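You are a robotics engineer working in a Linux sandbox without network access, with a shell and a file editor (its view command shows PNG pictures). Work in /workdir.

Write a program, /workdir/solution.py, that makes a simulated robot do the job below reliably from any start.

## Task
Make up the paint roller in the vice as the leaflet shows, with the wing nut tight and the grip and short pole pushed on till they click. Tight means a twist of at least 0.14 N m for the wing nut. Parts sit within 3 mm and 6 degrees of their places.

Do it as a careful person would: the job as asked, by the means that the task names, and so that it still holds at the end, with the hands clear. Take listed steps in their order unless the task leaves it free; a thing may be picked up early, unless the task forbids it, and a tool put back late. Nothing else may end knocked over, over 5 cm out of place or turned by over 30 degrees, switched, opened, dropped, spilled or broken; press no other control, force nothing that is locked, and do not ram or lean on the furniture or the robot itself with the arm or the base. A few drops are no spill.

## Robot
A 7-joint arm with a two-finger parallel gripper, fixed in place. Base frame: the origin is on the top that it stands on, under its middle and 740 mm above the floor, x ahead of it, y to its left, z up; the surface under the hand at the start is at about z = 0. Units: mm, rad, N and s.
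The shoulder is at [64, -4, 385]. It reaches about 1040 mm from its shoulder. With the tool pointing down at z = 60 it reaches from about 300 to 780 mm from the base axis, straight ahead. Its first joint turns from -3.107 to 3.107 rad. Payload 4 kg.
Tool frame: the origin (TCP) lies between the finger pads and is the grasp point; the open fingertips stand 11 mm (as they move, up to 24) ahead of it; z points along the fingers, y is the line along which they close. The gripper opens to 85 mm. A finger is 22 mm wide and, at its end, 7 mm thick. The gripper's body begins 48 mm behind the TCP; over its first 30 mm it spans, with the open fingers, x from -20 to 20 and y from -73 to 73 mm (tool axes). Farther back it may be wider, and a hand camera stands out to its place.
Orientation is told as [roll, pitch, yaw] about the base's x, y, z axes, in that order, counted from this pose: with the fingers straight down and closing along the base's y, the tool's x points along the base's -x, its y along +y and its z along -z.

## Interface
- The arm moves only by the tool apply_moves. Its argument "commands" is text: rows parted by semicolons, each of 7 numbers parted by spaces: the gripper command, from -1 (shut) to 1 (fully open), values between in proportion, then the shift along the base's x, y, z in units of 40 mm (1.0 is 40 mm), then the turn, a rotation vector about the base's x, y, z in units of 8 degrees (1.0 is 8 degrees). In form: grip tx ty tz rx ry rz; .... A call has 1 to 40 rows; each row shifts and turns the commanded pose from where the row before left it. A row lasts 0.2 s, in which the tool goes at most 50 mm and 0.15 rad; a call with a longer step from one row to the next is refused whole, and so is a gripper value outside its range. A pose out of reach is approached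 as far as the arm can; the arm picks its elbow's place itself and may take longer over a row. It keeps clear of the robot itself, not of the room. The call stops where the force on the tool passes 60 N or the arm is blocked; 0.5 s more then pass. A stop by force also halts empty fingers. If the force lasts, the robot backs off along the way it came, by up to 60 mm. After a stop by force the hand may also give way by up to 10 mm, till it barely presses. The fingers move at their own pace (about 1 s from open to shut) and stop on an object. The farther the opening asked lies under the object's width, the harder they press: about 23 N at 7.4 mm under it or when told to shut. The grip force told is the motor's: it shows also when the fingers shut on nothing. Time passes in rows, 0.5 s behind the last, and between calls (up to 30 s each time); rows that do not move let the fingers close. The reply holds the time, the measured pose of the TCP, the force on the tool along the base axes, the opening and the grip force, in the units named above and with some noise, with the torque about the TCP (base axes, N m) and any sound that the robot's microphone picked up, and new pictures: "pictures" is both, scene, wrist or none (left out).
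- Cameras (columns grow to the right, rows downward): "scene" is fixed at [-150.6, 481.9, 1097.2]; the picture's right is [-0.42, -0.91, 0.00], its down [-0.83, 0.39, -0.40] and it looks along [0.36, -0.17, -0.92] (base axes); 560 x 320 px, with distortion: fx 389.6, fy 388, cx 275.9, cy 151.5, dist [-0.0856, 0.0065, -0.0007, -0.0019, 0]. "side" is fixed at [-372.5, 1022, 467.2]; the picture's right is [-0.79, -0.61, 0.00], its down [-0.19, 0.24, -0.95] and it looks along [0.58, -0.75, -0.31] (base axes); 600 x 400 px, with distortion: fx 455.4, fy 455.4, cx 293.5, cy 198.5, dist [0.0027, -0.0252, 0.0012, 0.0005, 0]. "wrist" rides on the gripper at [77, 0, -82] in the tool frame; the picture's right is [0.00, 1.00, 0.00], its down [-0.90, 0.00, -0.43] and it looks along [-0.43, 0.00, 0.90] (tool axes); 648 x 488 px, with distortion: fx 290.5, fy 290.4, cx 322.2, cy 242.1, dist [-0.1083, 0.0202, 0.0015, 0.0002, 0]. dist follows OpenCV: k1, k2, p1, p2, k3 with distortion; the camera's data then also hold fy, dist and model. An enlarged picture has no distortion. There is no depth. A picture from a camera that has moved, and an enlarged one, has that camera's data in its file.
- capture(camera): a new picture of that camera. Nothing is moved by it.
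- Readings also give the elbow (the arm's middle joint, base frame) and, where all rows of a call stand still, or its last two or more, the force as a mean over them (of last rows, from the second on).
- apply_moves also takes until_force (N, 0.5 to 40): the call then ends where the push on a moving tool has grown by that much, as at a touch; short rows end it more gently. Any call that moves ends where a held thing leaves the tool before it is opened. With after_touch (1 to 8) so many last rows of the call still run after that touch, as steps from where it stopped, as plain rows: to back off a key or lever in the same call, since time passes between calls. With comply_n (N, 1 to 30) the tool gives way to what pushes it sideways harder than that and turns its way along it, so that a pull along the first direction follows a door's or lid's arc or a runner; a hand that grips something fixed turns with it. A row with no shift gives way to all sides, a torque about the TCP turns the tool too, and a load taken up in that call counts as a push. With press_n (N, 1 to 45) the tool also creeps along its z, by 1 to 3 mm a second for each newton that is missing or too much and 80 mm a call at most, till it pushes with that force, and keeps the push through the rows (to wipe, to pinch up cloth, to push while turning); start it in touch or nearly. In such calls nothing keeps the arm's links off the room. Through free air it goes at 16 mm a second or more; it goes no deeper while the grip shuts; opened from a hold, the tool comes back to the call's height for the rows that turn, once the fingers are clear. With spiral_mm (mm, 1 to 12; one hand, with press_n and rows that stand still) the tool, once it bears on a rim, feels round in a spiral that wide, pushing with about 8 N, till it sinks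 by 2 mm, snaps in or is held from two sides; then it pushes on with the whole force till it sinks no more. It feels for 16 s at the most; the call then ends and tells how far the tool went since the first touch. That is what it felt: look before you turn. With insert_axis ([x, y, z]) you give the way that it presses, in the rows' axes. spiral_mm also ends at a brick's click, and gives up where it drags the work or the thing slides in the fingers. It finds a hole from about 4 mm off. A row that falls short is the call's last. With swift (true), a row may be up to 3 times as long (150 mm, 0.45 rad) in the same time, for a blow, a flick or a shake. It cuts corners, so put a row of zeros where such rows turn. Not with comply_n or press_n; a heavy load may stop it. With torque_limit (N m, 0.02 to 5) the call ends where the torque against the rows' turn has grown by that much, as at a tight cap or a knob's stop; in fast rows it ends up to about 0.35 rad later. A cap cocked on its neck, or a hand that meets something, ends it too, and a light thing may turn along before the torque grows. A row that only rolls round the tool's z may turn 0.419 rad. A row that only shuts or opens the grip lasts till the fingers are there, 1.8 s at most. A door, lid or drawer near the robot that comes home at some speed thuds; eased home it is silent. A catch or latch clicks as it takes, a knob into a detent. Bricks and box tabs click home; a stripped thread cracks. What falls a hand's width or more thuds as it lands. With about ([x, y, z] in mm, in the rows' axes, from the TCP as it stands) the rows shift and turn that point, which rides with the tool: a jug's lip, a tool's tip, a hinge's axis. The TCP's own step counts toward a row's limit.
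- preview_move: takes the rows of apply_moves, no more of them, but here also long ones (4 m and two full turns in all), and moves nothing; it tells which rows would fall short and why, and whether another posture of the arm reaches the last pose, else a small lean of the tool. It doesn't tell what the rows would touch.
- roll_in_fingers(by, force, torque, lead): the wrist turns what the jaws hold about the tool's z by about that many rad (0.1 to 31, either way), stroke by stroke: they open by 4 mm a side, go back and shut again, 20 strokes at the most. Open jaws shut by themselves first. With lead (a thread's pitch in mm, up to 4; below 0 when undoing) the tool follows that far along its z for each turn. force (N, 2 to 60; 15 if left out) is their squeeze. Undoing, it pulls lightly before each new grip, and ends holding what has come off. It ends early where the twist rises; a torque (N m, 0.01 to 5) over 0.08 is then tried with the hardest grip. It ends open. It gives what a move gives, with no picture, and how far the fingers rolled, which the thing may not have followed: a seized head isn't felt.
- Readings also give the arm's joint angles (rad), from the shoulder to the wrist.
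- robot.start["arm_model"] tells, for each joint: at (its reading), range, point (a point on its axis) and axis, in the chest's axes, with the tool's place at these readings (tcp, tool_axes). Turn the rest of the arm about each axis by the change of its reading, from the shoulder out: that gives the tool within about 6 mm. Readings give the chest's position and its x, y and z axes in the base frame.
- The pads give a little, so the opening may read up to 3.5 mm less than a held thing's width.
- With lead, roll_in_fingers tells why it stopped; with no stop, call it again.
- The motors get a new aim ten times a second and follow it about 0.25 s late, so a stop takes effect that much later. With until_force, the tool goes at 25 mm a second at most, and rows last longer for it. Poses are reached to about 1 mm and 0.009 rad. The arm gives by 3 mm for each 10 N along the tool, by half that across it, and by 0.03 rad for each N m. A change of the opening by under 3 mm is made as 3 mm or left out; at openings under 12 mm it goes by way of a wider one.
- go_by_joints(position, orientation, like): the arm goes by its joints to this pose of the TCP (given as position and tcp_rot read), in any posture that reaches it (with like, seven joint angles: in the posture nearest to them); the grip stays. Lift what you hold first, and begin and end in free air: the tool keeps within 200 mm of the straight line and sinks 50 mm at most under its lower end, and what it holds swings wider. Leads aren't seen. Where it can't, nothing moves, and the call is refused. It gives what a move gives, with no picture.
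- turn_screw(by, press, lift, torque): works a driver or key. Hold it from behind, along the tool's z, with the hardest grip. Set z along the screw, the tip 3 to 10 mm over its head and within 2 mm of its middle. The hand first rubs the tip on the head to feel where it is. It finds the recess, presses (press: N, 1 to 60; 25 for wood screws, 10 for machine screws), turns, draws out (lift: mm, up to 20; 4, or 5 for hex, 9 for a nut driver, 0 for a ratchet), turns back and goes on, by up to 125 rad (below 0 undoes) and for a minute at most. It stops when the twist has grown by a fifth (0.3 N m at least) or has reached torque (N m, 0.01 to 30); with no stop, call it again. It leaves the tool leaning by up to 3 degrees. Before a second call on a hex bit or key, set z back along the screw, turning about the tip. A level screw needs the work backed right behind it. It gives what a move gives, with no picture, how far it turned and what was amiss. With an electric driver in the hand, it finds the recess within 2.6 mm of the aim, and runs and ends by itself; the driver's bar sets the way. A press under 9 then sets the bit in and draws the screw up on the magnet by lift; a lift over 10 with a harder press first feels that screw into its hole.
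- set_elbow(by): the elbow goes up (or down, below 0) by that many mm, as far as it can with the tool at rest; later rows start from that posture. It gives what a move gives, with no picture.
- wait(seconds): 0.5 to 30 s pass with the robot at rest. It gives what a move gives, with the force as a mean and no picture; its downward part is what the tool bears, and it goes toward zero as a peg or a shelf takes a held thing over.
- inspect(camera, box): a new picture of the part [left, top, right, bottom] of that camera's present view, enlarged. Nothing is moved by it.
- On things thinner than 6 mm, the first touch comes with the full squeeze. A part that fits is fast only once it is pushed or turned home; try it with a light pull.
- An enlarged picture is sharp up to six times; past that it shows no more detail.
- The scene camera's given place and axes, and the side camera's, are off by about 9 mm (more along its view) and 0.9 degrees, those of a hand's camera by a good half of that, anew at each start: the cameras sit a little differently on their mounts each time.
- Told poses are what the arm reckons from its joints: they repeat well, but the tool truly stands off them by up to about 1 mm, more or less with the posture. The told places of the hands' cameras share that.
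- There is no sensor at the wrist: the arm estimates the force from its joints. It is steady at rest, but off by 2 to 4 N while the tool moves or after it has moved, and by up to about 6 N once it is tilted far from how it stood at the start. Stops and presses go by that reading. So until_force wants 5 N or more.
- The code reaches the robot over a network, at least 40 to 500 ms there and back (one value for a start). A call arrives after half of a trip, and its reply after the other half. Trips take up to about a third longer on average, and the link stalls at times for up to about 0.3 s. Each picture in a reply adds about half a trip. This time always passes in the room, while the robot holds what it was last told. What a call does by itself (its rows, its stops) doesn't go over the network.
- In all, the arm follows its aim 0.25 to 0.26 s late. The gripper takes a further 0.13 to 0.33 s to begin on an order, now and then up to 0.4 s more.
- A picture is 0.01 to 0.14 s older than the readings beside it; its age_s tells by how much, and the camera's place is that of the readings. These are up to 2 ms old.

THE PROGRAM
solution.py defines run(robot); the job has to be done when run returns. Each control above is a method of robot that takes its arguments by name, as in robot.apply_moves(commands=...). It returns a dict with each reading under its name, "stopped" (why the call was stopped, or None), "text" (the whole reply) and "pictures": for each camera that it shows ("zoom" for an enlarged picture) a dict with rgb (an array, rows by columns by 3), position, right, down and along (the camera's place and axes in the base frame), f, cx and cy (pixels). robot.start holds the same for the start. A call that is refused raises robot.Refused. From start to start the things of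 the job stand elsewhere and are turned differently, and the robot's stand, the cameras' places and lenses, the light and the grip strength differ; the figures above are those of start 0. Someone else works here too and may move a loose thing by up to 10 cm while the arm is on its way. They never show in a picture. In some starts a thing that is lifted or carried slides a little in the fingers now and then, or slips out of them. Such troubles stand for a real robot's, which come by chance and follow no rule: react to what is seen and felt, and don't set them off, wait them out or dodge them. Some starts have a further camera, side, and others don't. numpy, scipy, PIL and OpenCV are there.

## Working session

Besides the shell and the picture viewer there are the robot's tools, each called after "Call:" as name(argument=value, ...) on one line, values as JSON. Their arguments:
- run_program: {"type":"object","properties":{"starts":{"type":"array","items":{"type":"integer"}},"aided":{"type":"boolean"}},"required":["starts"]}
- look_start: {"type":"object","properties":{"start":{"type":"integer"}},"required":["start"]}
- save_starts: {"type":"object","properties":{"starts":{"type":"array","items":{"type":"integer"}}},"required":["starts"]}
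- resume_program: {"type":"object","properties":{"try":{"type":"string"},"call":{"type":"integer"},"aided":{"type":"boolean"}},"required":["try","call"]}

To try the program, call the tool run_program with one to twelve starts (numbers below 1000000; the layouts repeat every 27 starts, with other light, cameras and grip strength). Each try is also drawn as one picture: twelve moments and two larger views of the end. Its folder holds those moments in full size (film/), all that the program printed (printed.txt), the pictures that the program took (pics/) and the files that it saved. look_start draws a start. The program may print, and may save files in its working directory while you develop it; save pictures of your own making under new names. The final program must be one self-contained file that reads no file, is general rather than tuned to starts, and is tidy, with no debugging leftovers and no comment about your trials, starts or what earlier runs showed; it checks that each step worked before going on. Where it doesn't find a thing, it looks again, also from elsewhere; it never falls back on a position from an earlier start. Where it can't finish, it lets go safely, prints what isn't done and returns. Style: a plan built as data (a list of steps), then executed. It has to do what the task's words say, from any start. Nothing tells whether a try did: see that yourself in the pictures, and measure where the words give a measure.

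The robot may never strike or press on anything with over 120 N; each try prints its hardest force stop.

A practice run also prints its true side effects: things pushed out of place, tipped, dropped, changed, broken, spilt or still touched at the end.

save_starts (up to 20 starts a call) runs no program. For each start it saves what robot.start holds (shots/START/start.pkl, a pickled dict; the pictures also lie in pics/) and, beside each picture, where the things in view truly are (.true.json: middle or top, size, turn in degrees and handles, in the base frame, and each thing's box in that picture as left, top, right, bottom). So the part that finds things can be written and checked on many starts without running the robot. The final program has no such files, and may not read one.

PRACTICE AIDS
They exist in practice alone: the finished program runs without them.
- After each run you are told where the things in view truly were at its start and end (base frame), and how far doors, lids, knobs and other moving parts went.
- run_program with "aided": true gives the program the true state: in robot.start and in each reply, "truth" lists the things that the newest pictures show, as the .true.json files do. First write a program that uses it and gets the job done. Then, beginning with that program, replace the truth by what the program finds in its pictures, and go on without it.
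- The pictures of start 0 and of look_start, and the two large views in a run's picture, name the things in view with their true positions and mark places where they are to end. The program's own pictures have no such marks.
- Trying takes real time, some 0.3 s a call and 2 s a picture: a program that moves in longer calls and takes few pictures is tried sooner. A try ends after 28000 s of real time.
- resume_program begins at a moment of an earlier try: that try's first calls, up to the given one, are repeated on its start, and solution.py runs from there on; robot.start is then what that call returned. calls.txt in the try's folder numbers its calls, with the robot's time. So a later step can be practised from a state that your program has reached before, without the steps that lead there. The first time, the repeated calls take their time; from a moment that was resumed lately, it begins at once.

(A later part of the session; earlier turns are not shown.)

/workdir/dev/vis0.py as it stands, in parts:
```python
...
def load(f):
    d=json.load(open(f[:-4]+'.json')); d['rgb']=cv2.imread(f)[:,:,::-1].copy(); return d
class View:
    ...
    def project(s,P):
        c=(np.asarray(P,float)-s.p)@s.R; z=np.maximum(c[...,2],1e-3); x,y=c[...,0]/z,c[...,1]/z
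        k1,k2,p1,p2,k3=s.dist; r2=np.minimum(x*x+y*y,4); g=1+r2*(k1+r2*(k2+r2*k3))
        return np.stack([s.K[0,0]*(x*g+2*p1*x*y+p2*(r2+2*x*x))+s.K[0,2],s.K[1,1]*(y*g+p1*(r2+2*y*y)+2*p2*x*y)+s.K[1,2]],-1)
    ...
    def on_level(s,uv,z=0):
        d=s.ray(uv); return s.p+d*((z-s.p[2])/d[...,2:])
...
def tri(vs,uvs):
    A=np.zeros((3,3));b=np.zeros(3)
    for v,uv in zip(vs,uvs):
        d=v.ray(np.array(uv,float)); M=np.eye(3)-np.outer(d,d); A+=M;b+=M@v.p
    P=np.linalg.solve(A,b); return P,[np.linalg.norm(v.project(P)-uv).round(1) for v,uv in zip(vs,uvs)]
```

View /workdir/pics/m.png

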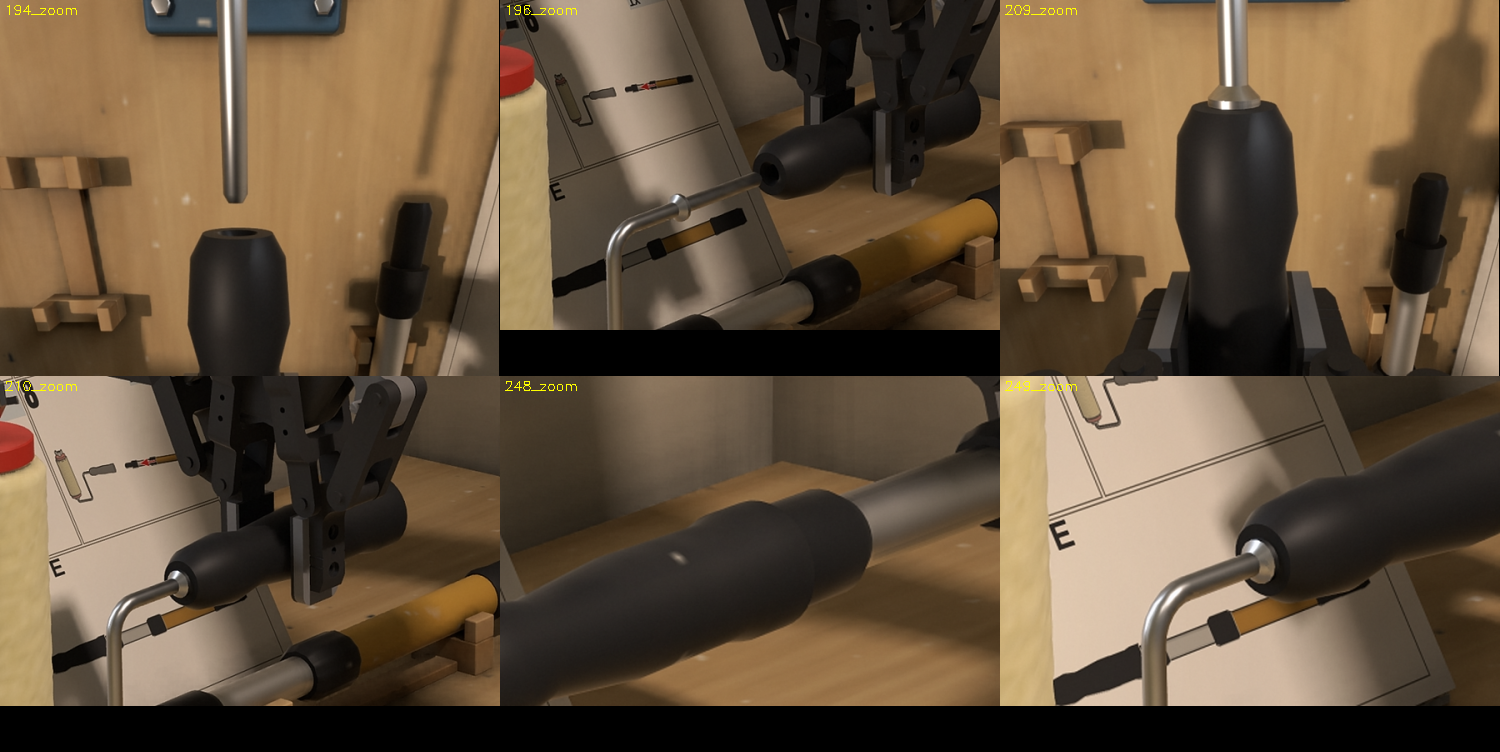

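```bash
cd /workdir/dev; cat > t4.py <<'EOF'
from vis0 import *
import pickle
def draw(v,segs,im):
    for a,b in segs:
        P=np.linspace(a,b,30); c=(P-v.p)@v.R; ok=(c[:,2]>30)&(np.hypot(c[:,0],c[:,1])<1.5*c[:,2])
        if ok.sum()>1: cv2.polylines(im,[v.project(P[ok]).round().astype(np.int32)],False,(0,255,0),1)
def box(lo,hi):
    import itertools
    C=np.array(list(itertools.product(*zip(lo,hi))),float)
    return [(C[i],C[j]) for i in range(8) for j in range(i) if (C[i]!=C[j]).sum()==1]
S={s:pickle.load(open(f'../shots/{s}/start.pkl','rb'))['pictures'] for s in range(14)}
v=View(S[0]['scene']); k=np.array([560/640,320/400])
print('plate',v.on_level(np.array([(368,232),(412,315),(532,243),(422,298)])*k,100))
print('table',v.on_level(np.array([(427,32),(579,272),(180,128),(388,400)])*k,0))
v=View(S[6]['scene']);print('plate6',v.on_level(np.array([(384,223),(384,303),(508,303),(403,295)])*k,100))
print('table6',v.on_level(np.array([(532,366),(0,347),(200,99),(420,105)])*k,0))
# head of the post
def T(d): print(*tri([View(S[s]['scene']) for s in d],[np.array(x)*k for x in d.values()]))
T({0:(575,40),2:(470,495-400),3:(1122-640,240),6:(470,140),7:(1112-640,225),9:(1055-640,275),10:(1255-640,995-800),13:(1110-640,160)})
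v=View(load('../runs/003_start0/pics/000_wrist.png'),np.load('fix0.npy'))
print('corner',v.on_level(np.array([(97,269),(190,270),(600,261),(222,174),(435,174)]),0),v.on_level(np.array([(193,323),(477,323)]),265))
ims=[]
for s,cam in ((0,'side'),(9,'side'),(10,'scene'),(6,'scene')):
    v=View(S[s][cam]); im=v.rgb[:,:,::-1].copy()
    draw(v,box((-100,-150,55),(110,170,100))+box((-100,85,100),(-30,155,850))+box((-110,50,850),(0,190,1000)),im); ims.append(cv2.resize(im,(750,480)))
cv2.imwrite('../pics/m.png',np.vstack([np.hstack(ims[:2]),np.hstack(ims[2:])]))
EOF
python3 t4.py
```

```text
plate [[  99.5   227.26  100.  ]
 [-100.37  221.28  100.  ]
 [ -92.5  -116.93  100.  ]
 [ -79.92  183.66  100.  ]]
table [[ 586.47 -257.76    0.  ]
 [-201.94 -249.53    0.  ]
 [ 607.53  554.94    0.  ]
 [-227.44  332.9     0.  ]]
plate6 [[ 106.01  213.02  100.  ]
 [-107.13  214.73  100.  ]
 [ -96.82 -133.71  100.  ]
 [ -84.97  161.71  100.  ]]
table6 [[-245.39 -230.25    0.  ]
 [-267.38 1333.95    0.  ]
 [ 527.05  829.28    0.  ]
 [ 536.51   69.63    0.  ]]
[-29.43 185.58 884.23] [np.float64(63.7), np.float64(8.8), np.float64(15.6), np.float64(17.3), np.float64(24.2), np.float64(30.5), np.float64(53.1), np.float64(11.1)]
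corner [[ 631.86 -262.58    0.  ]
 [ 632.46  -20.57    0.  ]
 [ 613.39  989.35    0.  ]
 [ 408.27   90.16    0.  ]
 [ 408.32  516.97    0.  ]] [[556.86 107.99 265.  ]
 [559.52 510.1  265.  ]]
```

View /workdir/pics/m.png

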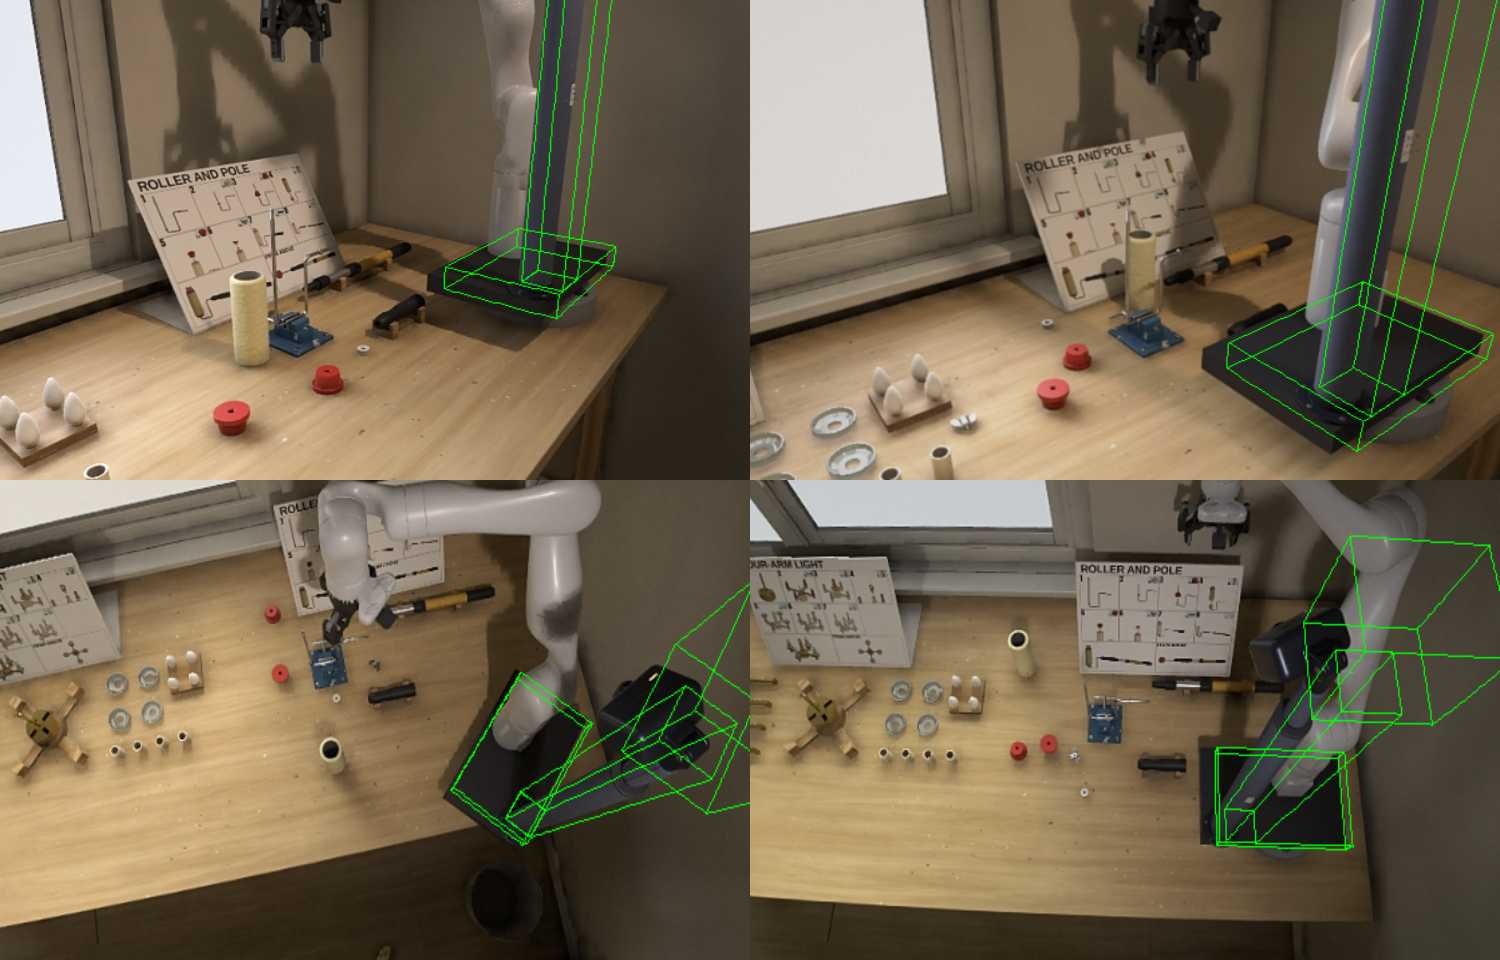

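```bash
mkdir -p /workdir/src; cd /workdir/src; cat > a_head.py <<'EOF'
"""Make up the paint roller that is clamped in the vice.

Order of the leaflet: spacer, lower hub, sleeve, upper hub, wing nut, grip, pole.
Units are mm, rad and N; poses are in the robot's base frame unless said otherwise.
"""
import itertools

import cv2
import numpy as np
from scipy.optimize import least_squares
from scipy.spatial.transform import Rotation

UP = np.array([0.0, 0.0, 1.0])
TOOL_DOWN = np.diag([-1.0, 1.0, -1.0])


class Failed(Exception):
    """A step did not work."""


# ---------------------------------------------------------------- geometry

def vec(*values):
    return np.array(values, float)


def unit(v):
    return v / np.maximum(np.linalg.norm(v, axis=-1, keepdims=True), 1e-9)


def heading(angle):
    """Level unit vector(s) at this angle from the base's x."""
    angle = np.asarray(angle, float)
    return np.stack([np.cos(angle), np.sin(angle), 0 * angle], -1)


def turn(rotation_vector):
    return Rotation.from_rotvec(np.array(rotation_vector, float)).as_matrix()


def turn_between(start, end):
    return Rotation.from_matrix(end @ np.swapaxes(start, -1, -2)).as_rotvec()


def wrap(angle):
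    return (angle + np.pi) % (2 * np.pi) - np.pi


def axes_from(z, x):
    """Axes (columns) with this z and an x as near to the given one as can be."""
    z = unit(np.asarray(z, float))
    x = unit(x - z * np.dot(x, z))
    return np.stack([x, np.cross(z, x), z], -1)


def tool_axes(azimuth, lean=0.0):
    """Tool with its camera toward the azimuth; a lean above 0 lowers the camera's side."""
    side = heading(azimuth)
    return axes_from(-UP * np.cos(lean) - side * np.sin(lean), side)


EOF
cat > b_kin.py <<'EOF'
# ---------------------------------------------------------------- kinematics

class Kinematics:
    """The arm's chain, from robot.start. All methods work on stacks of postures."""

    def __init__(self, start):
        model = start["arm_model"]
        self.zero = np.array(model["at"], float)
        self.limit = np.array(model["range"], float)
        chest = np.array(start["chest position"], float)
        self.points = np.array(model["point"], float) + chest
        self.axes = unit(np.array(model["axis"], float))
        self.tcp = np.array(model["tcp"], float) + chest
        self.tool = Rotation.from_matrix(np.array(model["tool_axes"], float).T).as_matrix()
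        self.points, self.axes, self.tcp, self.tool = (a[0] for a in self.chain(np.zeros((1, 7))))
        self.zero = np.zeros(7)
        self.shoulder = vec(*self.points[0, :2], self.points[1, 2])
        heights = self.points[[1, 3, 5], 2]
        self.upper, self.fore, self.hand = np.diff(np.r_[heights, self.tcp[2]])

    def chain(self, q):
        """Points on the joints' axes, those axes, the TCP and the tool's axes."""
        rot, shift = np.tile(np.eye(3), (len(q), 1, 1)), np.zeros((len(q), 3))
        points, axes = [], []
        for point, axis, angle in zip(self.points, self.axes, (q - self.zero).T):
            points.append(rot @ point + shift)
            axes.append(rot @ axis)
            rot = rot @ turn(angle[:, None] * axis)
            shift = points[-1] - rot @ point
        return np.stack(points, 1), np.stack(axes, 1), rot @ self.tcp + shift, rot @ self.tool

    def follow(self, q, position, rot, rounds=3):
        """The postures nearest to q at these poses, and whether they get there."""
        for left in range(rounds, -1, -1):
            points, axes, tcp, tool = self.chain(q)
            error = np.concatenate([(position - tcp) / 1000, turn_between(tool, rot)], -1)
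            if left:
                jac = np.concatenate([np.cross(axes, tcp[:, None] - points) / 1000, axes], -1)
                square = jac.transpose(0, 2, 1) @ jac + 1e-5 * np.eye(6)
                q = q + np.clip((jac @ np.linalg.solve(square, error[..., None]))[..., 0], -0.5, 0.5)
        return q, np.abs(error).max(-1) < 0.002

    def solve(self, position, rot, swivel, flip):
        """Postures with the elbow swung by swivel from upright; flip (1 or -1) bends the wrist."""
        reach = position - self.hand * rot[:, :, 2] - self.shoulder
        span = np.linalg.norm(reach, axis=-1, keepdims=True)
        line = reach / span
        along = (span ** 2 + self.upper ** 2 - self.fore ** 2) / (2 * span)
        top = unit(UP - line * line[:, 2:])
        out = top * np.cos(swivel)[:, None] + np.cross(line, top) * np.sin(swivel)[:, None]
        upper = unit(line * along + out * np.sqrt(np.maximum(self.upper ** 2 - along ** 2, 1.0)))
        fore = unit(reach - self.upper * upper)
        q = np.zeros((len(position), 7))
        q[:, 0] = np.arctan2(upper[:, 1], upper[:, 0])
        q[:, 1] = np.arccos(upper[:, 2])
        frame = turn(q[:, :1] * UP) @ turn(q[:, 1:2] * vec(0, 1, 0))
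        for joint, link, sign in ((2, fore, 1), (4, rot[:, :, 2], flip)):
            local = np.einsum("nji,nj->ni", frame, link)
            q[:, joint] = -np.arctan2(sign * local[:, 1], sign * local[:, 0])
            q[:, joint + 1] = sign * np.arccos(np.clip(local[:, 2], -1, 1))
            frame = frame @ turn(-q[:, joint, None] * UP) @ turn(q[:, joint + 1, None] * vec(0, 1, 0))
        rest = frame.transpose(0, 2, 1) @ rot @ self.tool.T
        q[:, 6] = -np.arctan2(rest[:, 1, 0], rest[:, 0, 0])
        return self.follow(q, position, rot)

    def room(self, q):
        """How far each posture is from the nearest end of a joint's range."""
        return np.minimum(q - self.limit[:, 0], self.limit[:, 1] - q).min(-1)


EOF
cd ../dev; cat > t5.py <<'EOF'
import pickle,re,sys,time
exec(open('../src/a_head.py').read()+open('../src/b_kin.py').read())
np.set_printoptions(precision=2,suppress=True,linewidth=200)
K=Kinematics(pickle.load(open('../shots/0/start.pkl','rb')))
print(K.upper,K.fore,K.hand)
def rows(run):
    for l in open(f'../runs/{run}/printed.txt'):
        m=re.search(r'^\d+ (\w*) .*p (\[.*?\]) rot (\[.*?\]).* q (\[.*?\])',l)
        if m: yield m[1],np.array(eval(m[2])),Rotation.from_euler('xyz',eval(m[3])).as_matrix()@TOOL_DOWN,np.array(eval(m[4]))
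for run in ('004_start0','009_start0'):
    L=list(rows(run))
    for (t0,p0,R0,q0),(t1,p1,R1,q1) in zip(L,L[1:]):
        if t1=='joints' or np.abs(q1-q0).max()<0.25: continue
        q=q0[None]; w=turn_between(R0,R1)
        for s in np.linspace(0,1,21)[1:]: q,ok=K.follow(q,(p0+(p1-p0)*s)[None],(turn(w*s)@R0)[None])
        print(q1-q0,'err',q[0]-q1,'elbow err',np.linalg.norm(K.chain(q)[0][0,3]-K.chain(q1[None])[0][0,3]).round())
t=time.time();n=2000
q,ok=K.solve(np.tile(p1,(n,1)),np.tile(R1,(n,1,1)),np.linspace(-1,1,n),-np.ones(n));print(time.time()-t,ok.mean(),q[::500],q1)
EOF
python3 t5.py
```

```text
420.75790059610165 314.3688977263106 309.4999566043641
[ 0.3   0.08 -0.15  0.15  0.04 -0.23 -0.44] err [ 0.02 -0.    0.03  0.   -0.01 -0.    0.01] elbow err 3.0
[-0.09 -0.17 -0.14  0.34  0.19 -0.37  0.49] err [ 0.02 -0.    0.02  0.   -0.01 -0.    0.01] elbow err 2.0
[-0.89  0.13 -0.83  0.03  0.04 -0.06  0.81] err [ 0.37 -0.13  0.53  0.01 -0.4  -0.05  0.37] elbow err 72.0
[ 0.29 -0.18  0.29 -0.16 -0.27  0.54 -1.25] err [ 0.01 -0.    0.01  0.   -0.   -0.    0.  ] elbow err 1.0
[ 0.3   0.15  0.17  0.37  0.52 -0.46 -0.57] err [ 0.01 -0.    0.01  0.   -0.   -0.    0.  ] elbow err 1.0
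[-0.67  0.44 -0.32 -0.49 -0.43  0.43  0.81] err [ 0.04 -0.04  0.09  0.   -0.07 -0.01  0.06] elbow err 20.0
[ 0.07 -0.48 -0.06  0.25  0.06 -0.12 -0.24] err [ 0.  0.  0. -0. -0.  0.  0.] elbow err 0.0
[ 0.24  0.69  0.1  -0.32  0.41 -0.01  0.58] err [ 0. -0.  0.  0. -0. -0. -0.] elbow err 1.0
[-0.47 -0.71 -0.13  0.47 -0.38 -0.11 -0.44] err [ 0.   -0.    0.01  0.   -0.   -0.    0.  ] elbow err 1.0
[-0.02  0.53  0.18 -0.19  0.08  0.01  0.2 ] err [-0.01  0.   -0.01  0.    0.01  0.   -0.01] elbow err 2.0
[-0.31 -0.23 -0.13  0.07 -0.09  0.19  0.21] err [ 0. -0.  0.  0. -0. -0.  0.] elbow err 1.0
[ 0.58 -0.26  0.01  0.27  0.07 -0.38 -0.69] err [ 0.   -0.    0.01  0.   -0.   -0.    0.  ] elbow err 1.0
[-0.02  0.44  0.04  0.03 -0.04 -0.13  0.11] err [-0.    0.   -0.    0.    0.01  0.   -0.01] elbow err 1.0
[ 0.4  -0.35  0.1  -0.07  0.09  0.07 -0.38] err [ 0. -0.  0.  0. -0. -0.  0.] elbow err 1.0
[ 0.07  0.43  0.08 -0.09  0.07 -0.2   0.  ] err [ 0.   -0.    0.01  0.   -0.01 -0.    0.01] elbow err 2.0
[ 0.72 -0.05  0.37 -0.25  0.11  0.13 -0.49] err [-0.01  0.   -0.02 -0.    0.02  0.01 -0.02] elbow err 4.0
[-0.02  0.27 -0.07 -0.68 -0.07  0.38  0.28] err [ 0.   -0.    0.01  0.   -0.01 -0.    0.  ] elbow err 2.0
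[-0.17  0.38 -0.31  0.24 -0.38 -0.56  0.28] err [ 0.01  0.    0.01  0.   -0.01  0.01  0.01] elbow err 3.0
[ 0.19 -0.46  0.34 -0.23  0.46  0.61 -0.35] err [ 0.01  0.01  0.02  0.   -0.01  0.01  0.01] elbow err 4.0
[ 0.    0.3   0.02  0.28  0.03 -0.57 -0.03] err [ 0.    0.    0.   -0.   -0.01  0.    0.  ] elbow err 1.0
[ 0.51  0.03  0.34  0.73 -0.87 -1.49  0.31] err [ 0.34  0.16  0.5   0.01  0.57  0.24 -0.86] elbow err 149.0
[-0.6   0.6  -1.36 -1.92 -1.42 -1.43  2.69] err [ 0.04 -0.05  1.73  0.04  1.45  4.07 -3.07] elbow err 20.0
[-0.06 -0.38 -0.16 -0.24 -0.15 -0.61  0.12] err [ 0.01 -0.    0.01  0.   -0.01  0.    0.01] elbow err 2.0
[-0.48 -0.09 -0.28  0.33  0.13  0.12  1.07] err [-0. -0. -0.  0.  0.  0.  0.] elbow err 1.0
0.022493600845336914 1.0 [[ 1.85  0.91  1.35  1.59  2.23 -1.39 -0.39]
 [ 1.63  0.66  0.8   1.58  2.63 -1.12 -0.71]
 [ 1.15  0.56 -0.    1.56  3.14 -1.01 -1.15]
 [ 0.69  0.7  -0.78  1.54 -2.61 -1.12 -1.59]] [ 0.69  0.7  -0.79  1.54 -2.61 -1.12 -1.59]
```

```bash
cd /workdir; ls; ls src dev runs shots; cat src/a_head.py src/b_kin.py
```

```text
chk.py
dev
pics
runs
shots
show.py
solution.py
src
start0
dev:
base0.py
e1.py
e10.py
e2.py
e3.py
e4.py
e5.py
e6.py
e7.py
e8.py
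e9.py
fix0.npy
mk.sh
mont.py
pr.sh
t1.py
t2.py
t3.py
t4.py
t5.py
vis0.py

runs:
002_start0
003_start0
004_start0
005_start0
006_start0
007_start0
008_start0
009_start0
010_start0
011_start0
012_start0
013_start0
014_start0
015_start0

shots:
0
1
10
11
12
13
2
3
4
5
6
7
8
9

src:
a_head.py
b_kin.py
"""Make up the paint roller that is clamped in the vice.

Order of the leaflet: spacer, lower hub, sleeve, upper hub, wing nut, grip, pole.
Units are mm, rad and N; poses are in the robot's base frame unless said otherwise.
"""
import itertools

import cv2
import numpy as np
from scipy.optimize import least_squares
from scipy.spatial.transform import Rotation

UP = np.array([0.0, 0.0, 1.0])
TOOL_DOWN = np.diag([-1.0, 1.0, -1.0])


class Failed(Exception):
    """A step did not work."""


# ---------------------------------------------------------------- geometry

def vec(*values):
    return np.array(values, float)


def unit(v):
    return v / np.maximum(np.linalg.norm(v, axis=-1, keepdims=True), 1e-9)


def heading(angle):
    """Level unit vector(s) at this angle from the base's x."""
    angle = np.asarray(angle, float)
    return np.stack([np.cos(angle), np.sin(angle), 0 * angle], -1)


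def turn(rotation_vector):
    return Rotation.from_rotvec(np.array(rotation_vector, float)).as_matrix()


def turn_between(start, end):
    return Rotation.from_matrix(end @ np.swapaxes(start, -1, -2)).as_rotvec()


def wrap(angle):
    return (angle + np.pi) % (2 * np.pi) - np.pi


def axes_from(z, x):
    """Axes (columns) with this z and an x as near to the given one as can be."""
    z = unit(np.asarray(z, float))
    x = unit(x - z * np.dot(x, z))
    return np.stack([x, np.cross(z, x), z], -1)


def tool_axes(azimuth, lean=0.0):
    """Tool with its camera toward the azimuth; a lean above 0 lowers the camera's side."""
    side = heading(azimuth)
    return axes_from(-UP * np.cos(lean) - side * np.sin(lean), side)


# ---------------------------------------------------------------- kinematics

class Kinematics:
    """The arm's chain, from robot.start. All methods work on stacks of postures."""

    def __init__(self, start):
        model = start["arm_model"]
        self.zero = np.array(model["at"], float)
        self.limit = np.array(model["range"], float)
        chest = np.array(start["chest position"], float)
        self.points = np.array(model["point"], float) + chest
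        self.axes = unit(np.array(model["axis"], float))
        self.tcp = np.array(model["tcp"], float) + chest
        self.tool = Rotation.from_matrix(np.array(model["tool_axes"], float).T).as_matrix()
        self.points, self.axes, self.tcp, self.tool = (a[0] for a in self.chain(np.zeros((1, 7))))
        self.zero = np.zeros(7)
        self.shoulder = vec(*self.points[0, :2], self.points[1, 2])
        heights = self.points[[1, 3, 5], 2]
        self.upper, self.fore, self.hand = np.diff(np.r_[heights, self.tcp[2]])

    def chain(self, q):
        """Points on the joints' axes, those axes, the TCP and the tool's axes."""
        rot, shift = np.tile(np.eye(3), (len(q), 1, 1)), np.zeros((len(q), 3))
        points, axes = [], []
        for point, axis, angle in zip(self.points, self.axes, (q - self.zero).T):
            points.append(rot @ point + shift)
            axes.append(rot @ axis)
            rot = rot @ turn(angle[:, None] * axis)
            shift = points[-1] - rot @ point
        return np.stack(points, 1), np.stack(axes, 1), rot @ self.tcp + shift, rot @ self.tool

    def follow(self, q, position, rot, rounds=3):
        """The postures nearest to q at these poses, and whether they get there."""
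        for left in range(rounds, -1, -1):
            points, axes, tcp, tool = self.chain(q)
            error = np.concatenate([(position - tcp) / 1000, turn_between(tool, rot)], -1)
            if left:
                jac = np.concatenate([np.cross(axes, tcp[:, None] - points) / 1000, axes], -1)
                square = jac.transpose(0, 2, 1) @ jac + 1e-5 * np.eye(6)
                q = q + np.clip((jac @ np.linalg.solve(square, error[..., None]))[..., 0], -0.5, 0.5)
        return q, np.abs(error).max(-1) < 0.002

    def solve(self, position, rot, swivel, flip):
        """Postures with the elbow swung by swivel from upright; flip (1 or -1) bends the wrist."""
        reach = position - self.hand * rot[:, :, 2] - self.shoulder
        span = np.linalg.norm(reach, axis=-1, keepdims=True)
        line = reach / span
        along = (span ** 2 + self.upper ** 2 - self.fore ** 2) / (2 * span)
        top = unit(UP - line * line[:, 2:])
        out = top * np.cos(swivel)[:, None] + np.cross(line, top) * np.sin(swivel)[:, None]
        upper = unit(line * along + out * np.sqrt(np.maximum(self.upper ** 2 - along ** 2, 1.0)))
        fore = unit(reach - self.upper * upper)
        q = np.zeros((len(position), 7))
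        q[:, 0] = np.arctan2(upper[:, 1], upper[:, 0])
        q[:, 1] = np.arccos(upper[:, 2])
        frame = turn(q[:, :1] * UP) @ turn(q[:, 1:2] * vec(0, 1, 0))
        for joint, link, sign in ((2, fore, 1), (4, rot[:, :, 2], flip)):
            local = np.einsum("nji,nj->ni", frame, link)
            q[:, joint] = -np.arctan2(sign * local[:, 1], sign * local[:, 0])
            q[:, joint + 1] = sign * np.arccos(np.clip(local[:, 2], -1, 1))
            frame = frame @ turn(-q[:, joint, None] * UP) @ turn(q[:, joint + 1, None] * vec(0, 1, 0))
        rest = frame.transpose(0, 2, 1) @ rot @ self.tool.T
        q[:, 6] = -np.arctan2(rest[:, 1, 0], rest[:, 0, 0])
        return self.follow(q, position, rot)

    def room(self, q):
        """How far each posture is from the nearest end of a joint's range."""
        return np.minimum(q - self.limit[:, 0], self.limit[:, 1] - q).min(-1)
```

```bash
cd /workdir; cat dev/base0.py dev/vis0.py dev/mk.sh dev/pr.sh dev/mont.py
```

```text
import numpy as np, cv2, pickle
from scipy.spatial.transform import Rotation as Ro
np.set_printoptions(precision=2,suppress=True,linewidth=200)
R0=np.diag([-1.,1,-1])
def rot(v): return Ro.from_rotvec(np.asarray(v,float)).as_matrix()
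def rv(R): return Ro.from_matrix(R).as_rotvec()
def ori(yaw=0,pitch=0,roll=0):
    return rot([0,0,np.radians(yaw)])@rot([0,np.radians(pitch),0])@rot([np.radians(roll),0,0])@R0
def pose(r): return np.array(r['position'],float), Ro.from_euler('xyz',r['tcp_rot']).as_matrix()@R0
class A:
    def __init__(s,robot):
        s.r=robot; s.last=robot.start; s.p,s.R=pose(s.last); s.g=1.0; s.n=0
        if s.last['grip_width']<80: s.g=-1.0
    def show(s,r,tag=''):
        s.n+=1
        print(s.n,tag,'t',r.get('t'),'p',r.get('position'),'rot',r.get('tcp_rot'),'F',r.get('contact_force'),'T',r.get('wrist_torque'),'w',r.get('grip_width'),r.get('grasp_force'),'q',r.get('joint angles'),'STOP' if r['stopped'] else '',r['stopped'] or '')
        ex=[l for l in r['text'].split('\n') if l.split(':')[0] not in ('joints allow a turn about the tool\'s z of','t','position','tcp_rot','contact_force','wrist_torque','grip_width','grasp_force','joint angles','elbow','chest position','chest axes')]
        if ex: print('    ',ex)
        if 'position' in r: s.last=r
        return r
    def rows(s,p,R,step,turn,hold):
        d=np.asarray(p,float)-s.p; w=rv(R@s.R.T)
        n=max(1,int(np.ceil(max(np.linalg.norm(d)/step,np.linalg.norm(w)/turn))))
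        row='%.4f '%s.g+' '.join('%.5f'%x for x in list(d/n/40)+list(np.degrees(w)/n/8))
        return [row]*n+['%.4f 0 0 0 0 0 0'%s.g]*hold
    def go(s,p=None,R=None,g=None,step=30,turn=0.12,hold=1,tag='',**kw):
        p=s.p if p is None else np.asarray(p,float); R=s.R if R is None else R
        if g is not None: s.g=g
        rows=s.rows(p,R,step,turn,hold)
        for i in range(0,len(rows),40):
            k=dict(kw)
            if i+40<len(rows): k.pop('pictures',None)
            r=s.show(s.r.apply_moves(commands='; '.join(rows[i:i+40]),**k),tag+' go %s'%p)
            if r['stopped']: break
        if r['stopped'] or 'out of reach' in r['text'] or 'press_n' in kw or 'comply_n' in kw: s.p,s.R=pose(r)
        else: s.p,s.R=p,R
        return r
    def by(s,d,**kw): return s.go(s.p+np.asarray(d,float),**kw)
    def sync(s): s.p,s.R=pose(s.last)
    def joints(s,p,R,like=None):
        kw={} if like is None else {'like':[float(x) for x in like]}
        r=s.show(s.r.go_by_joints(position=[float(x) for x in p],orientation=[float(x) for x in Ro.from_matrix(R@R0).as_euler('xyz')],**kw),'joints')
        s.p,s.R=np.asarray(p,float),R
        return r
    def zoom(s,cam,box):
        s.n+=1; return s.r.inspect(camera=cam,box=[int(x) for x in box])
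    def cap(s,cam='wrist'):
        s.n+=1; return s.r.capture(camera=cam)
    def zoom_at(s,cam,P,half):
        if not hasattr(s,'cams'): s.cams={}
        if cam not in s.cams: s.cams[cam]=s.r.start.get('pictures',{}).get(cam) or s.cap(cam)['pictures'][cam]
        c=s.cams[cam] if cam!='wrist' else s.wristcam()
        v=np.asarray(P)-c['position']; z=v@c['along']; u=c['cx']+c['f']*(v@c['right'])/z; w=c['cy']+c['f']*(v@c['down'])/z
        H,W=s.cams[cam]['rgb'].shape[:2]
        h=half*c['f']/z; hh=h*H/W
        return s.zoom(cam,[max(0,u-h),max(0,w-hh),min(W,u+h),min(H,w+hh)])
    def wristcam(s):
        c=dict(s.cams['wrist']); a=np.radians(25.5)
        c['position']=s.p+s.R@[76.7,0,-81.3]; c['along']=s.R@[-np.sin(a),0,np.cos(a)]; c['right']=s.R@[0,1,0]; c['down']=s.R@[-np.cos(a),0,-np.sin(a)]
        return c
    def view(s,P,dist,yaw,pitch=25.5,roll=0,**kw):
        R=ori(yaw,pitch,roll); a=np.radians(25.5)
        cam=np.asarray(P)-dist*R@[-np.sin(a),0,np.cos(a)]
        return s.go(cam-R@[76.7,0,-81.3],R,pictures='wrist',hold=2,**kw)
def thing(r,name,tilt=None):
    return [t for t in r['truth'] if t['name']==name and (tilt is None or t['tilt']==tilt)][0]
def op(w): return w/42.5-1
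def tr(r,*names):
    for t in r.get('truth',[]):
        if any(n in t['name'] for n in names): print('    truth',t['name'],t['centre'],t['yaw'],t['tilt'],t['foot_top_z'])
def tool(z,x):
    z=np.asarray(z,float); z=z/np.linalg.norm(z); x=np.asarray(x,float); x=x-z*(x@z); x/=np.linalg.norm(x)
    return np.array([x,np.cross(z,x),z]).T
Z=np.array([0,0,1.])
import numpy as np, cv2, json, glob, time
from scipy.spatial.transform import Rotation as Ro
from scipy.optimize import least_squares
np.set_printoptions(precision=2,suppress=True,linewidth=200)
def rot(v): return Ro.from_rotvec(np.asarray(v,float)).as_matrix()
def load(f):
    d=json.load(open(f[:-4]+'.json')); d['rgb']=cv2.imread(f)[:,:,::-1].copy(); return d
class View:
    def __init__(s,pic,fix=None):
        s.rgb=pic['rgb']; s.p0=np.array(pic['position'],float)
        u,_,vt=np.linalg.svd(np.array([pic['right'],pic['down'],pic['along']],float).T); s.R0=u@vt
        s.K=np.array([[pic['f'],0,pic['cx']],[0,pic.get('fy',pic['f']),pic['cy']],[0,0,1.]])
        s.dist=np.array(pic.get('dist',[0]*5),float); s.set(np.zeros(6) if fix is None else fix)
    def set(s,fix):
        s.p=s.p0+s.R0@fix[:3]; s.R=s.R0@rot(fix[3:])
    def project(s,P):
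        c=(np.asarray(P,float)-s.p)@s.R; z=np.maximum(c[...,2],1e-3); x,y=c[...,0]/z,c[...,1]/z
        k1,k2,p1,p2,k3=s.dist; r2=np.minimum(x*x+y*y,4); g=1+r2*(k1+r2*(k2+r2*k3))
        return np.stack([s.K[0,0]*(x*g+2*p1*x*y+p2*(r2+2*x*x))+s.K[0,2],s.K[1,1]*(y*g+p1*(r2+2*y*y)+2*p2*x*y)+s.K[1,2]],-1)
    def local(s,uv):
        uv=np.asarray(uv,float); n=cv2.undistortPointsIter(uv.reshape(-1,1,2),s.K,s.dist,None,None,(3,30,1e-6)).reshape(uv.shape)
        return np.concatenate([n,np.ones(uv.shape[:-1]+(1,))],-1)
    def ray(s,uv):
        d=s.local(uv)@s.R.T; return d/np.linalg.norm(d,axis=-1,keepdims=True)
    def on_level(s,uv,z=0):
        d=s.ray(uv); return s.p+d*((z-s.p[2])/d[...,2:])
def hand_mask(shape):
    m=np.ones(shape[:2],np.uint8)
    cv2.fillPoly(m,[np.array([[0,400],[60,330],[150,310],[180,260],[245,260],[245,390],[400,390],[400,260],[465,260],[500,310],[590,330],[648,400],[648,488],[0,488]])],0)
    return m
def ortho(v,lo,n,res):
    g=np.stack(list(np.meshgrid(lo[0]+np.arange(n[0])*res,lo[1]+np.arange(n[1])*res))+[np.zeros((n[1],n[0]))],-1)
    uv=v.project(g).astype(np.float32)
    L=np.log(cv2.cvtColor(v.rgb,cv2.COLOR_RGB2GRAY).astype(np.float32)+8)
    im=cv2.remap(L,uv[...,0],uv[...,1],cv2.INTER_CUBIC)
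    hsv=cv2.cvtColor(cv2.medianBlur(v.rgb,7),cv2.COLOR_RGB2HSV)
    wood=((hsv[...,0]>8)&(hsv[...,0]<26)&(hsv[...,1]>70)&(hsv[...,2]>35)).astype(np.uint8)&hand_mask(v.rgb.shape)
    ok=cv2.remap(wood,uv[...,0],uv[...,1],cv2.INTER_NEAREST)
    d=g-v.p; ok&=((d@v.R[:,2])>0.6*np.linalg.norm(d,axis=-1))&(v.p[2]>0.6*np.linalg.norm(d,axis=-1))
    return cv2.GaussianBlur(im,(0,0),1.0)-cv2.GaussianBlur(im,(0,0),3.5),cv2.erode(ok,np.ones((21,21),np.uint8))
def match(views,centre,reach,res=1.0):
    lo=np.array(centre[:2])-400; n=(int(800/res),)*2; O=[ortho(v,lo,n,res) for v in views]; h=9; out=[]
    for i,(a,ma) in enumerate(O):
        pts=cv2.goodFeaturesToTrack(a,80,0.03,12,mask=ma,blockSize=7)
        if pts is None: continue
        for x,y in pts[:,0].astype(int):
            if min(x,y)<h+reach or max(x,y)>=n[0]-h-reach: continue
            for j,(b,mb) in enumerate(O):
                if j==i or not mb[y,x]: continue
                c=cv2.matchTemplate(b[y-h-reach:y+h+reach+1,x-h-reach:x+h+reach+1],a[y-h:y+h+1,x-h:x+h+1],cv2.TM_CCOEFF_NORMED)
                _,top,_,(px,py)=cv2.minMaxLoc(c)
                if top<0.75 or min(px,py)==0 or max(px,py)==2*reach: continue
                w=c[py-1:py+2,px-1:px+2].astype(float)
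                H=np.array([[w[1,0]+w[1,2]-2*top,(w[0,0]+w[2,2]-w[0,2]-w[2,0])/4],[(w[0,0]+w[2,2]-w[0,2]-w[2,0])/4,w[0,1]+w[2,1]-2*top]])
                if np.linalg.eigvalsh(H)[1]>-0.03: continue
                o=-np.linalg.solve(H,[(w[1,2]-w[1,0])/2,(w[2,1]-w[0,1])/2])
                P=np.r_[lo+res*np.array([x,y]),0]; Q=P+np.r_[res*(np.array([px,py])-reach+o),0]
                out.append((i,j,(P-views[i].p)@views[i].R,(Q-views[j].p)@views[j].R))
    return out
def calibrate(views,centre,fix=None,verbose=True):
    fix=np.zeros(6) if fix is None else fix
    P0=np.array([v.p0 for v in views]); R0=np.array([v.R0 for v in views]); N=len(views)
    for reach,scale in ((22,2.0),(4,0.4)):
        for v in views: v.set(fix)
        m=match(views,centre,reach)
        I=np.array([x[0] for x in m]);J=np.array([x[1] for x in m]);A=np.array([x[2] for x in m]);B=np.array([x[3] for x in m])
        def res(x):
            e=x[6:].reshape(N,6) if len(x)>6 else np.zeros((N,6))
            p=P0+R0@x[:3]+e[:,:3]*0.3; R=Ro.from_rotvec(e[:,3:]*0.0008).as_matrix()@R0@rot(x[3:6]/500)
            def hit(K,D):
                d=np.einsum('nij,nj->ni',R[K],D); return (p[K]-d*(p[K,2:]/d[:,2:]))[:,:2]
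            return np.r_[(hit(I,A)-hit(J,B)).ravel(),x[:6]*0.02,x[6:]*0.5]
        x0=np.r_[fix[:3],fix[3:]*500]
        if reach<10: x0=np.r_[x0,np.zeros(6*N)]
        r=least_squares(res,x0,loss='soft_l1' if reach>10 else 'cauchy',f_scale=scale)
        fix=np.r_[r.x[:3],r.x[3:6]/500]; e=np.abs(r.fun[:2*len(m)])
        if verbose: print(len(m),'med',np.median(e),'fix',fix[:3],np.degrees(fix[3:]))
    for v in views: v.set(fix)
    if verbose>1: print(r.x[6:].reshape(N,6)*[.3,.3,.3,.046,.046,.046])
    return fix
def tri(vs,uvs):
    A=np.zeros((3,3));b=np.zeros(3)
    for v,uv in zip(vs,uvs):
        d=v.ray(np.array(uv,float)); M=np.eye(3)-np.outer(d,d); A+=M;b+=M@v.p
    P=np.linalg.solve(A,b); return P,[np.linalg.norm(v.project(P)-uv).round(1) for v,uv in zip(vs,uvs)]
#!/bin/bash
cat "$@" > /workdir/solution.py
#!/bin/bash
# compact print
sed -E 's/ q \[[^]]*\]//; s/ go \[[^]]*\]//' "$1/printed.txt" | grep -v "^     \[\"stopped" | cut -c1-${2:-200}
import sys, cv2, numpy as np
out,n,w=sys.argv[1],int(sys.argv[2]),int(sys.argv[3])
ims=[]
for f in sys.argv[4:]:
    im=cv2.imread(f); h=int(w*0.753)
    s=min(w/im.shape[1],h/im.shape[0]); im=cv2.resize(im,None,fx=s,fy=s,interpolation=cv2.INTER_AREA if s<1 else cv2.INTER_CUBIC)
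    c=np.zeros((h,w,3),np.uint8); c[:min(h,im.shape[0]),:min(w,im.shape[1])]=im[:h,:w]
    cv2.putText(c,f.split('/')[-1][:-4],(4,14),0,0.45,(0,255,255),1); ims.append(c)
while len(ims)%n: ims.append(ims[0]*0)
cv2.imwrite(out,np.vstack([np.hstack(ims[i:i+n]) for i in range(0,len(ims),n)]))
```

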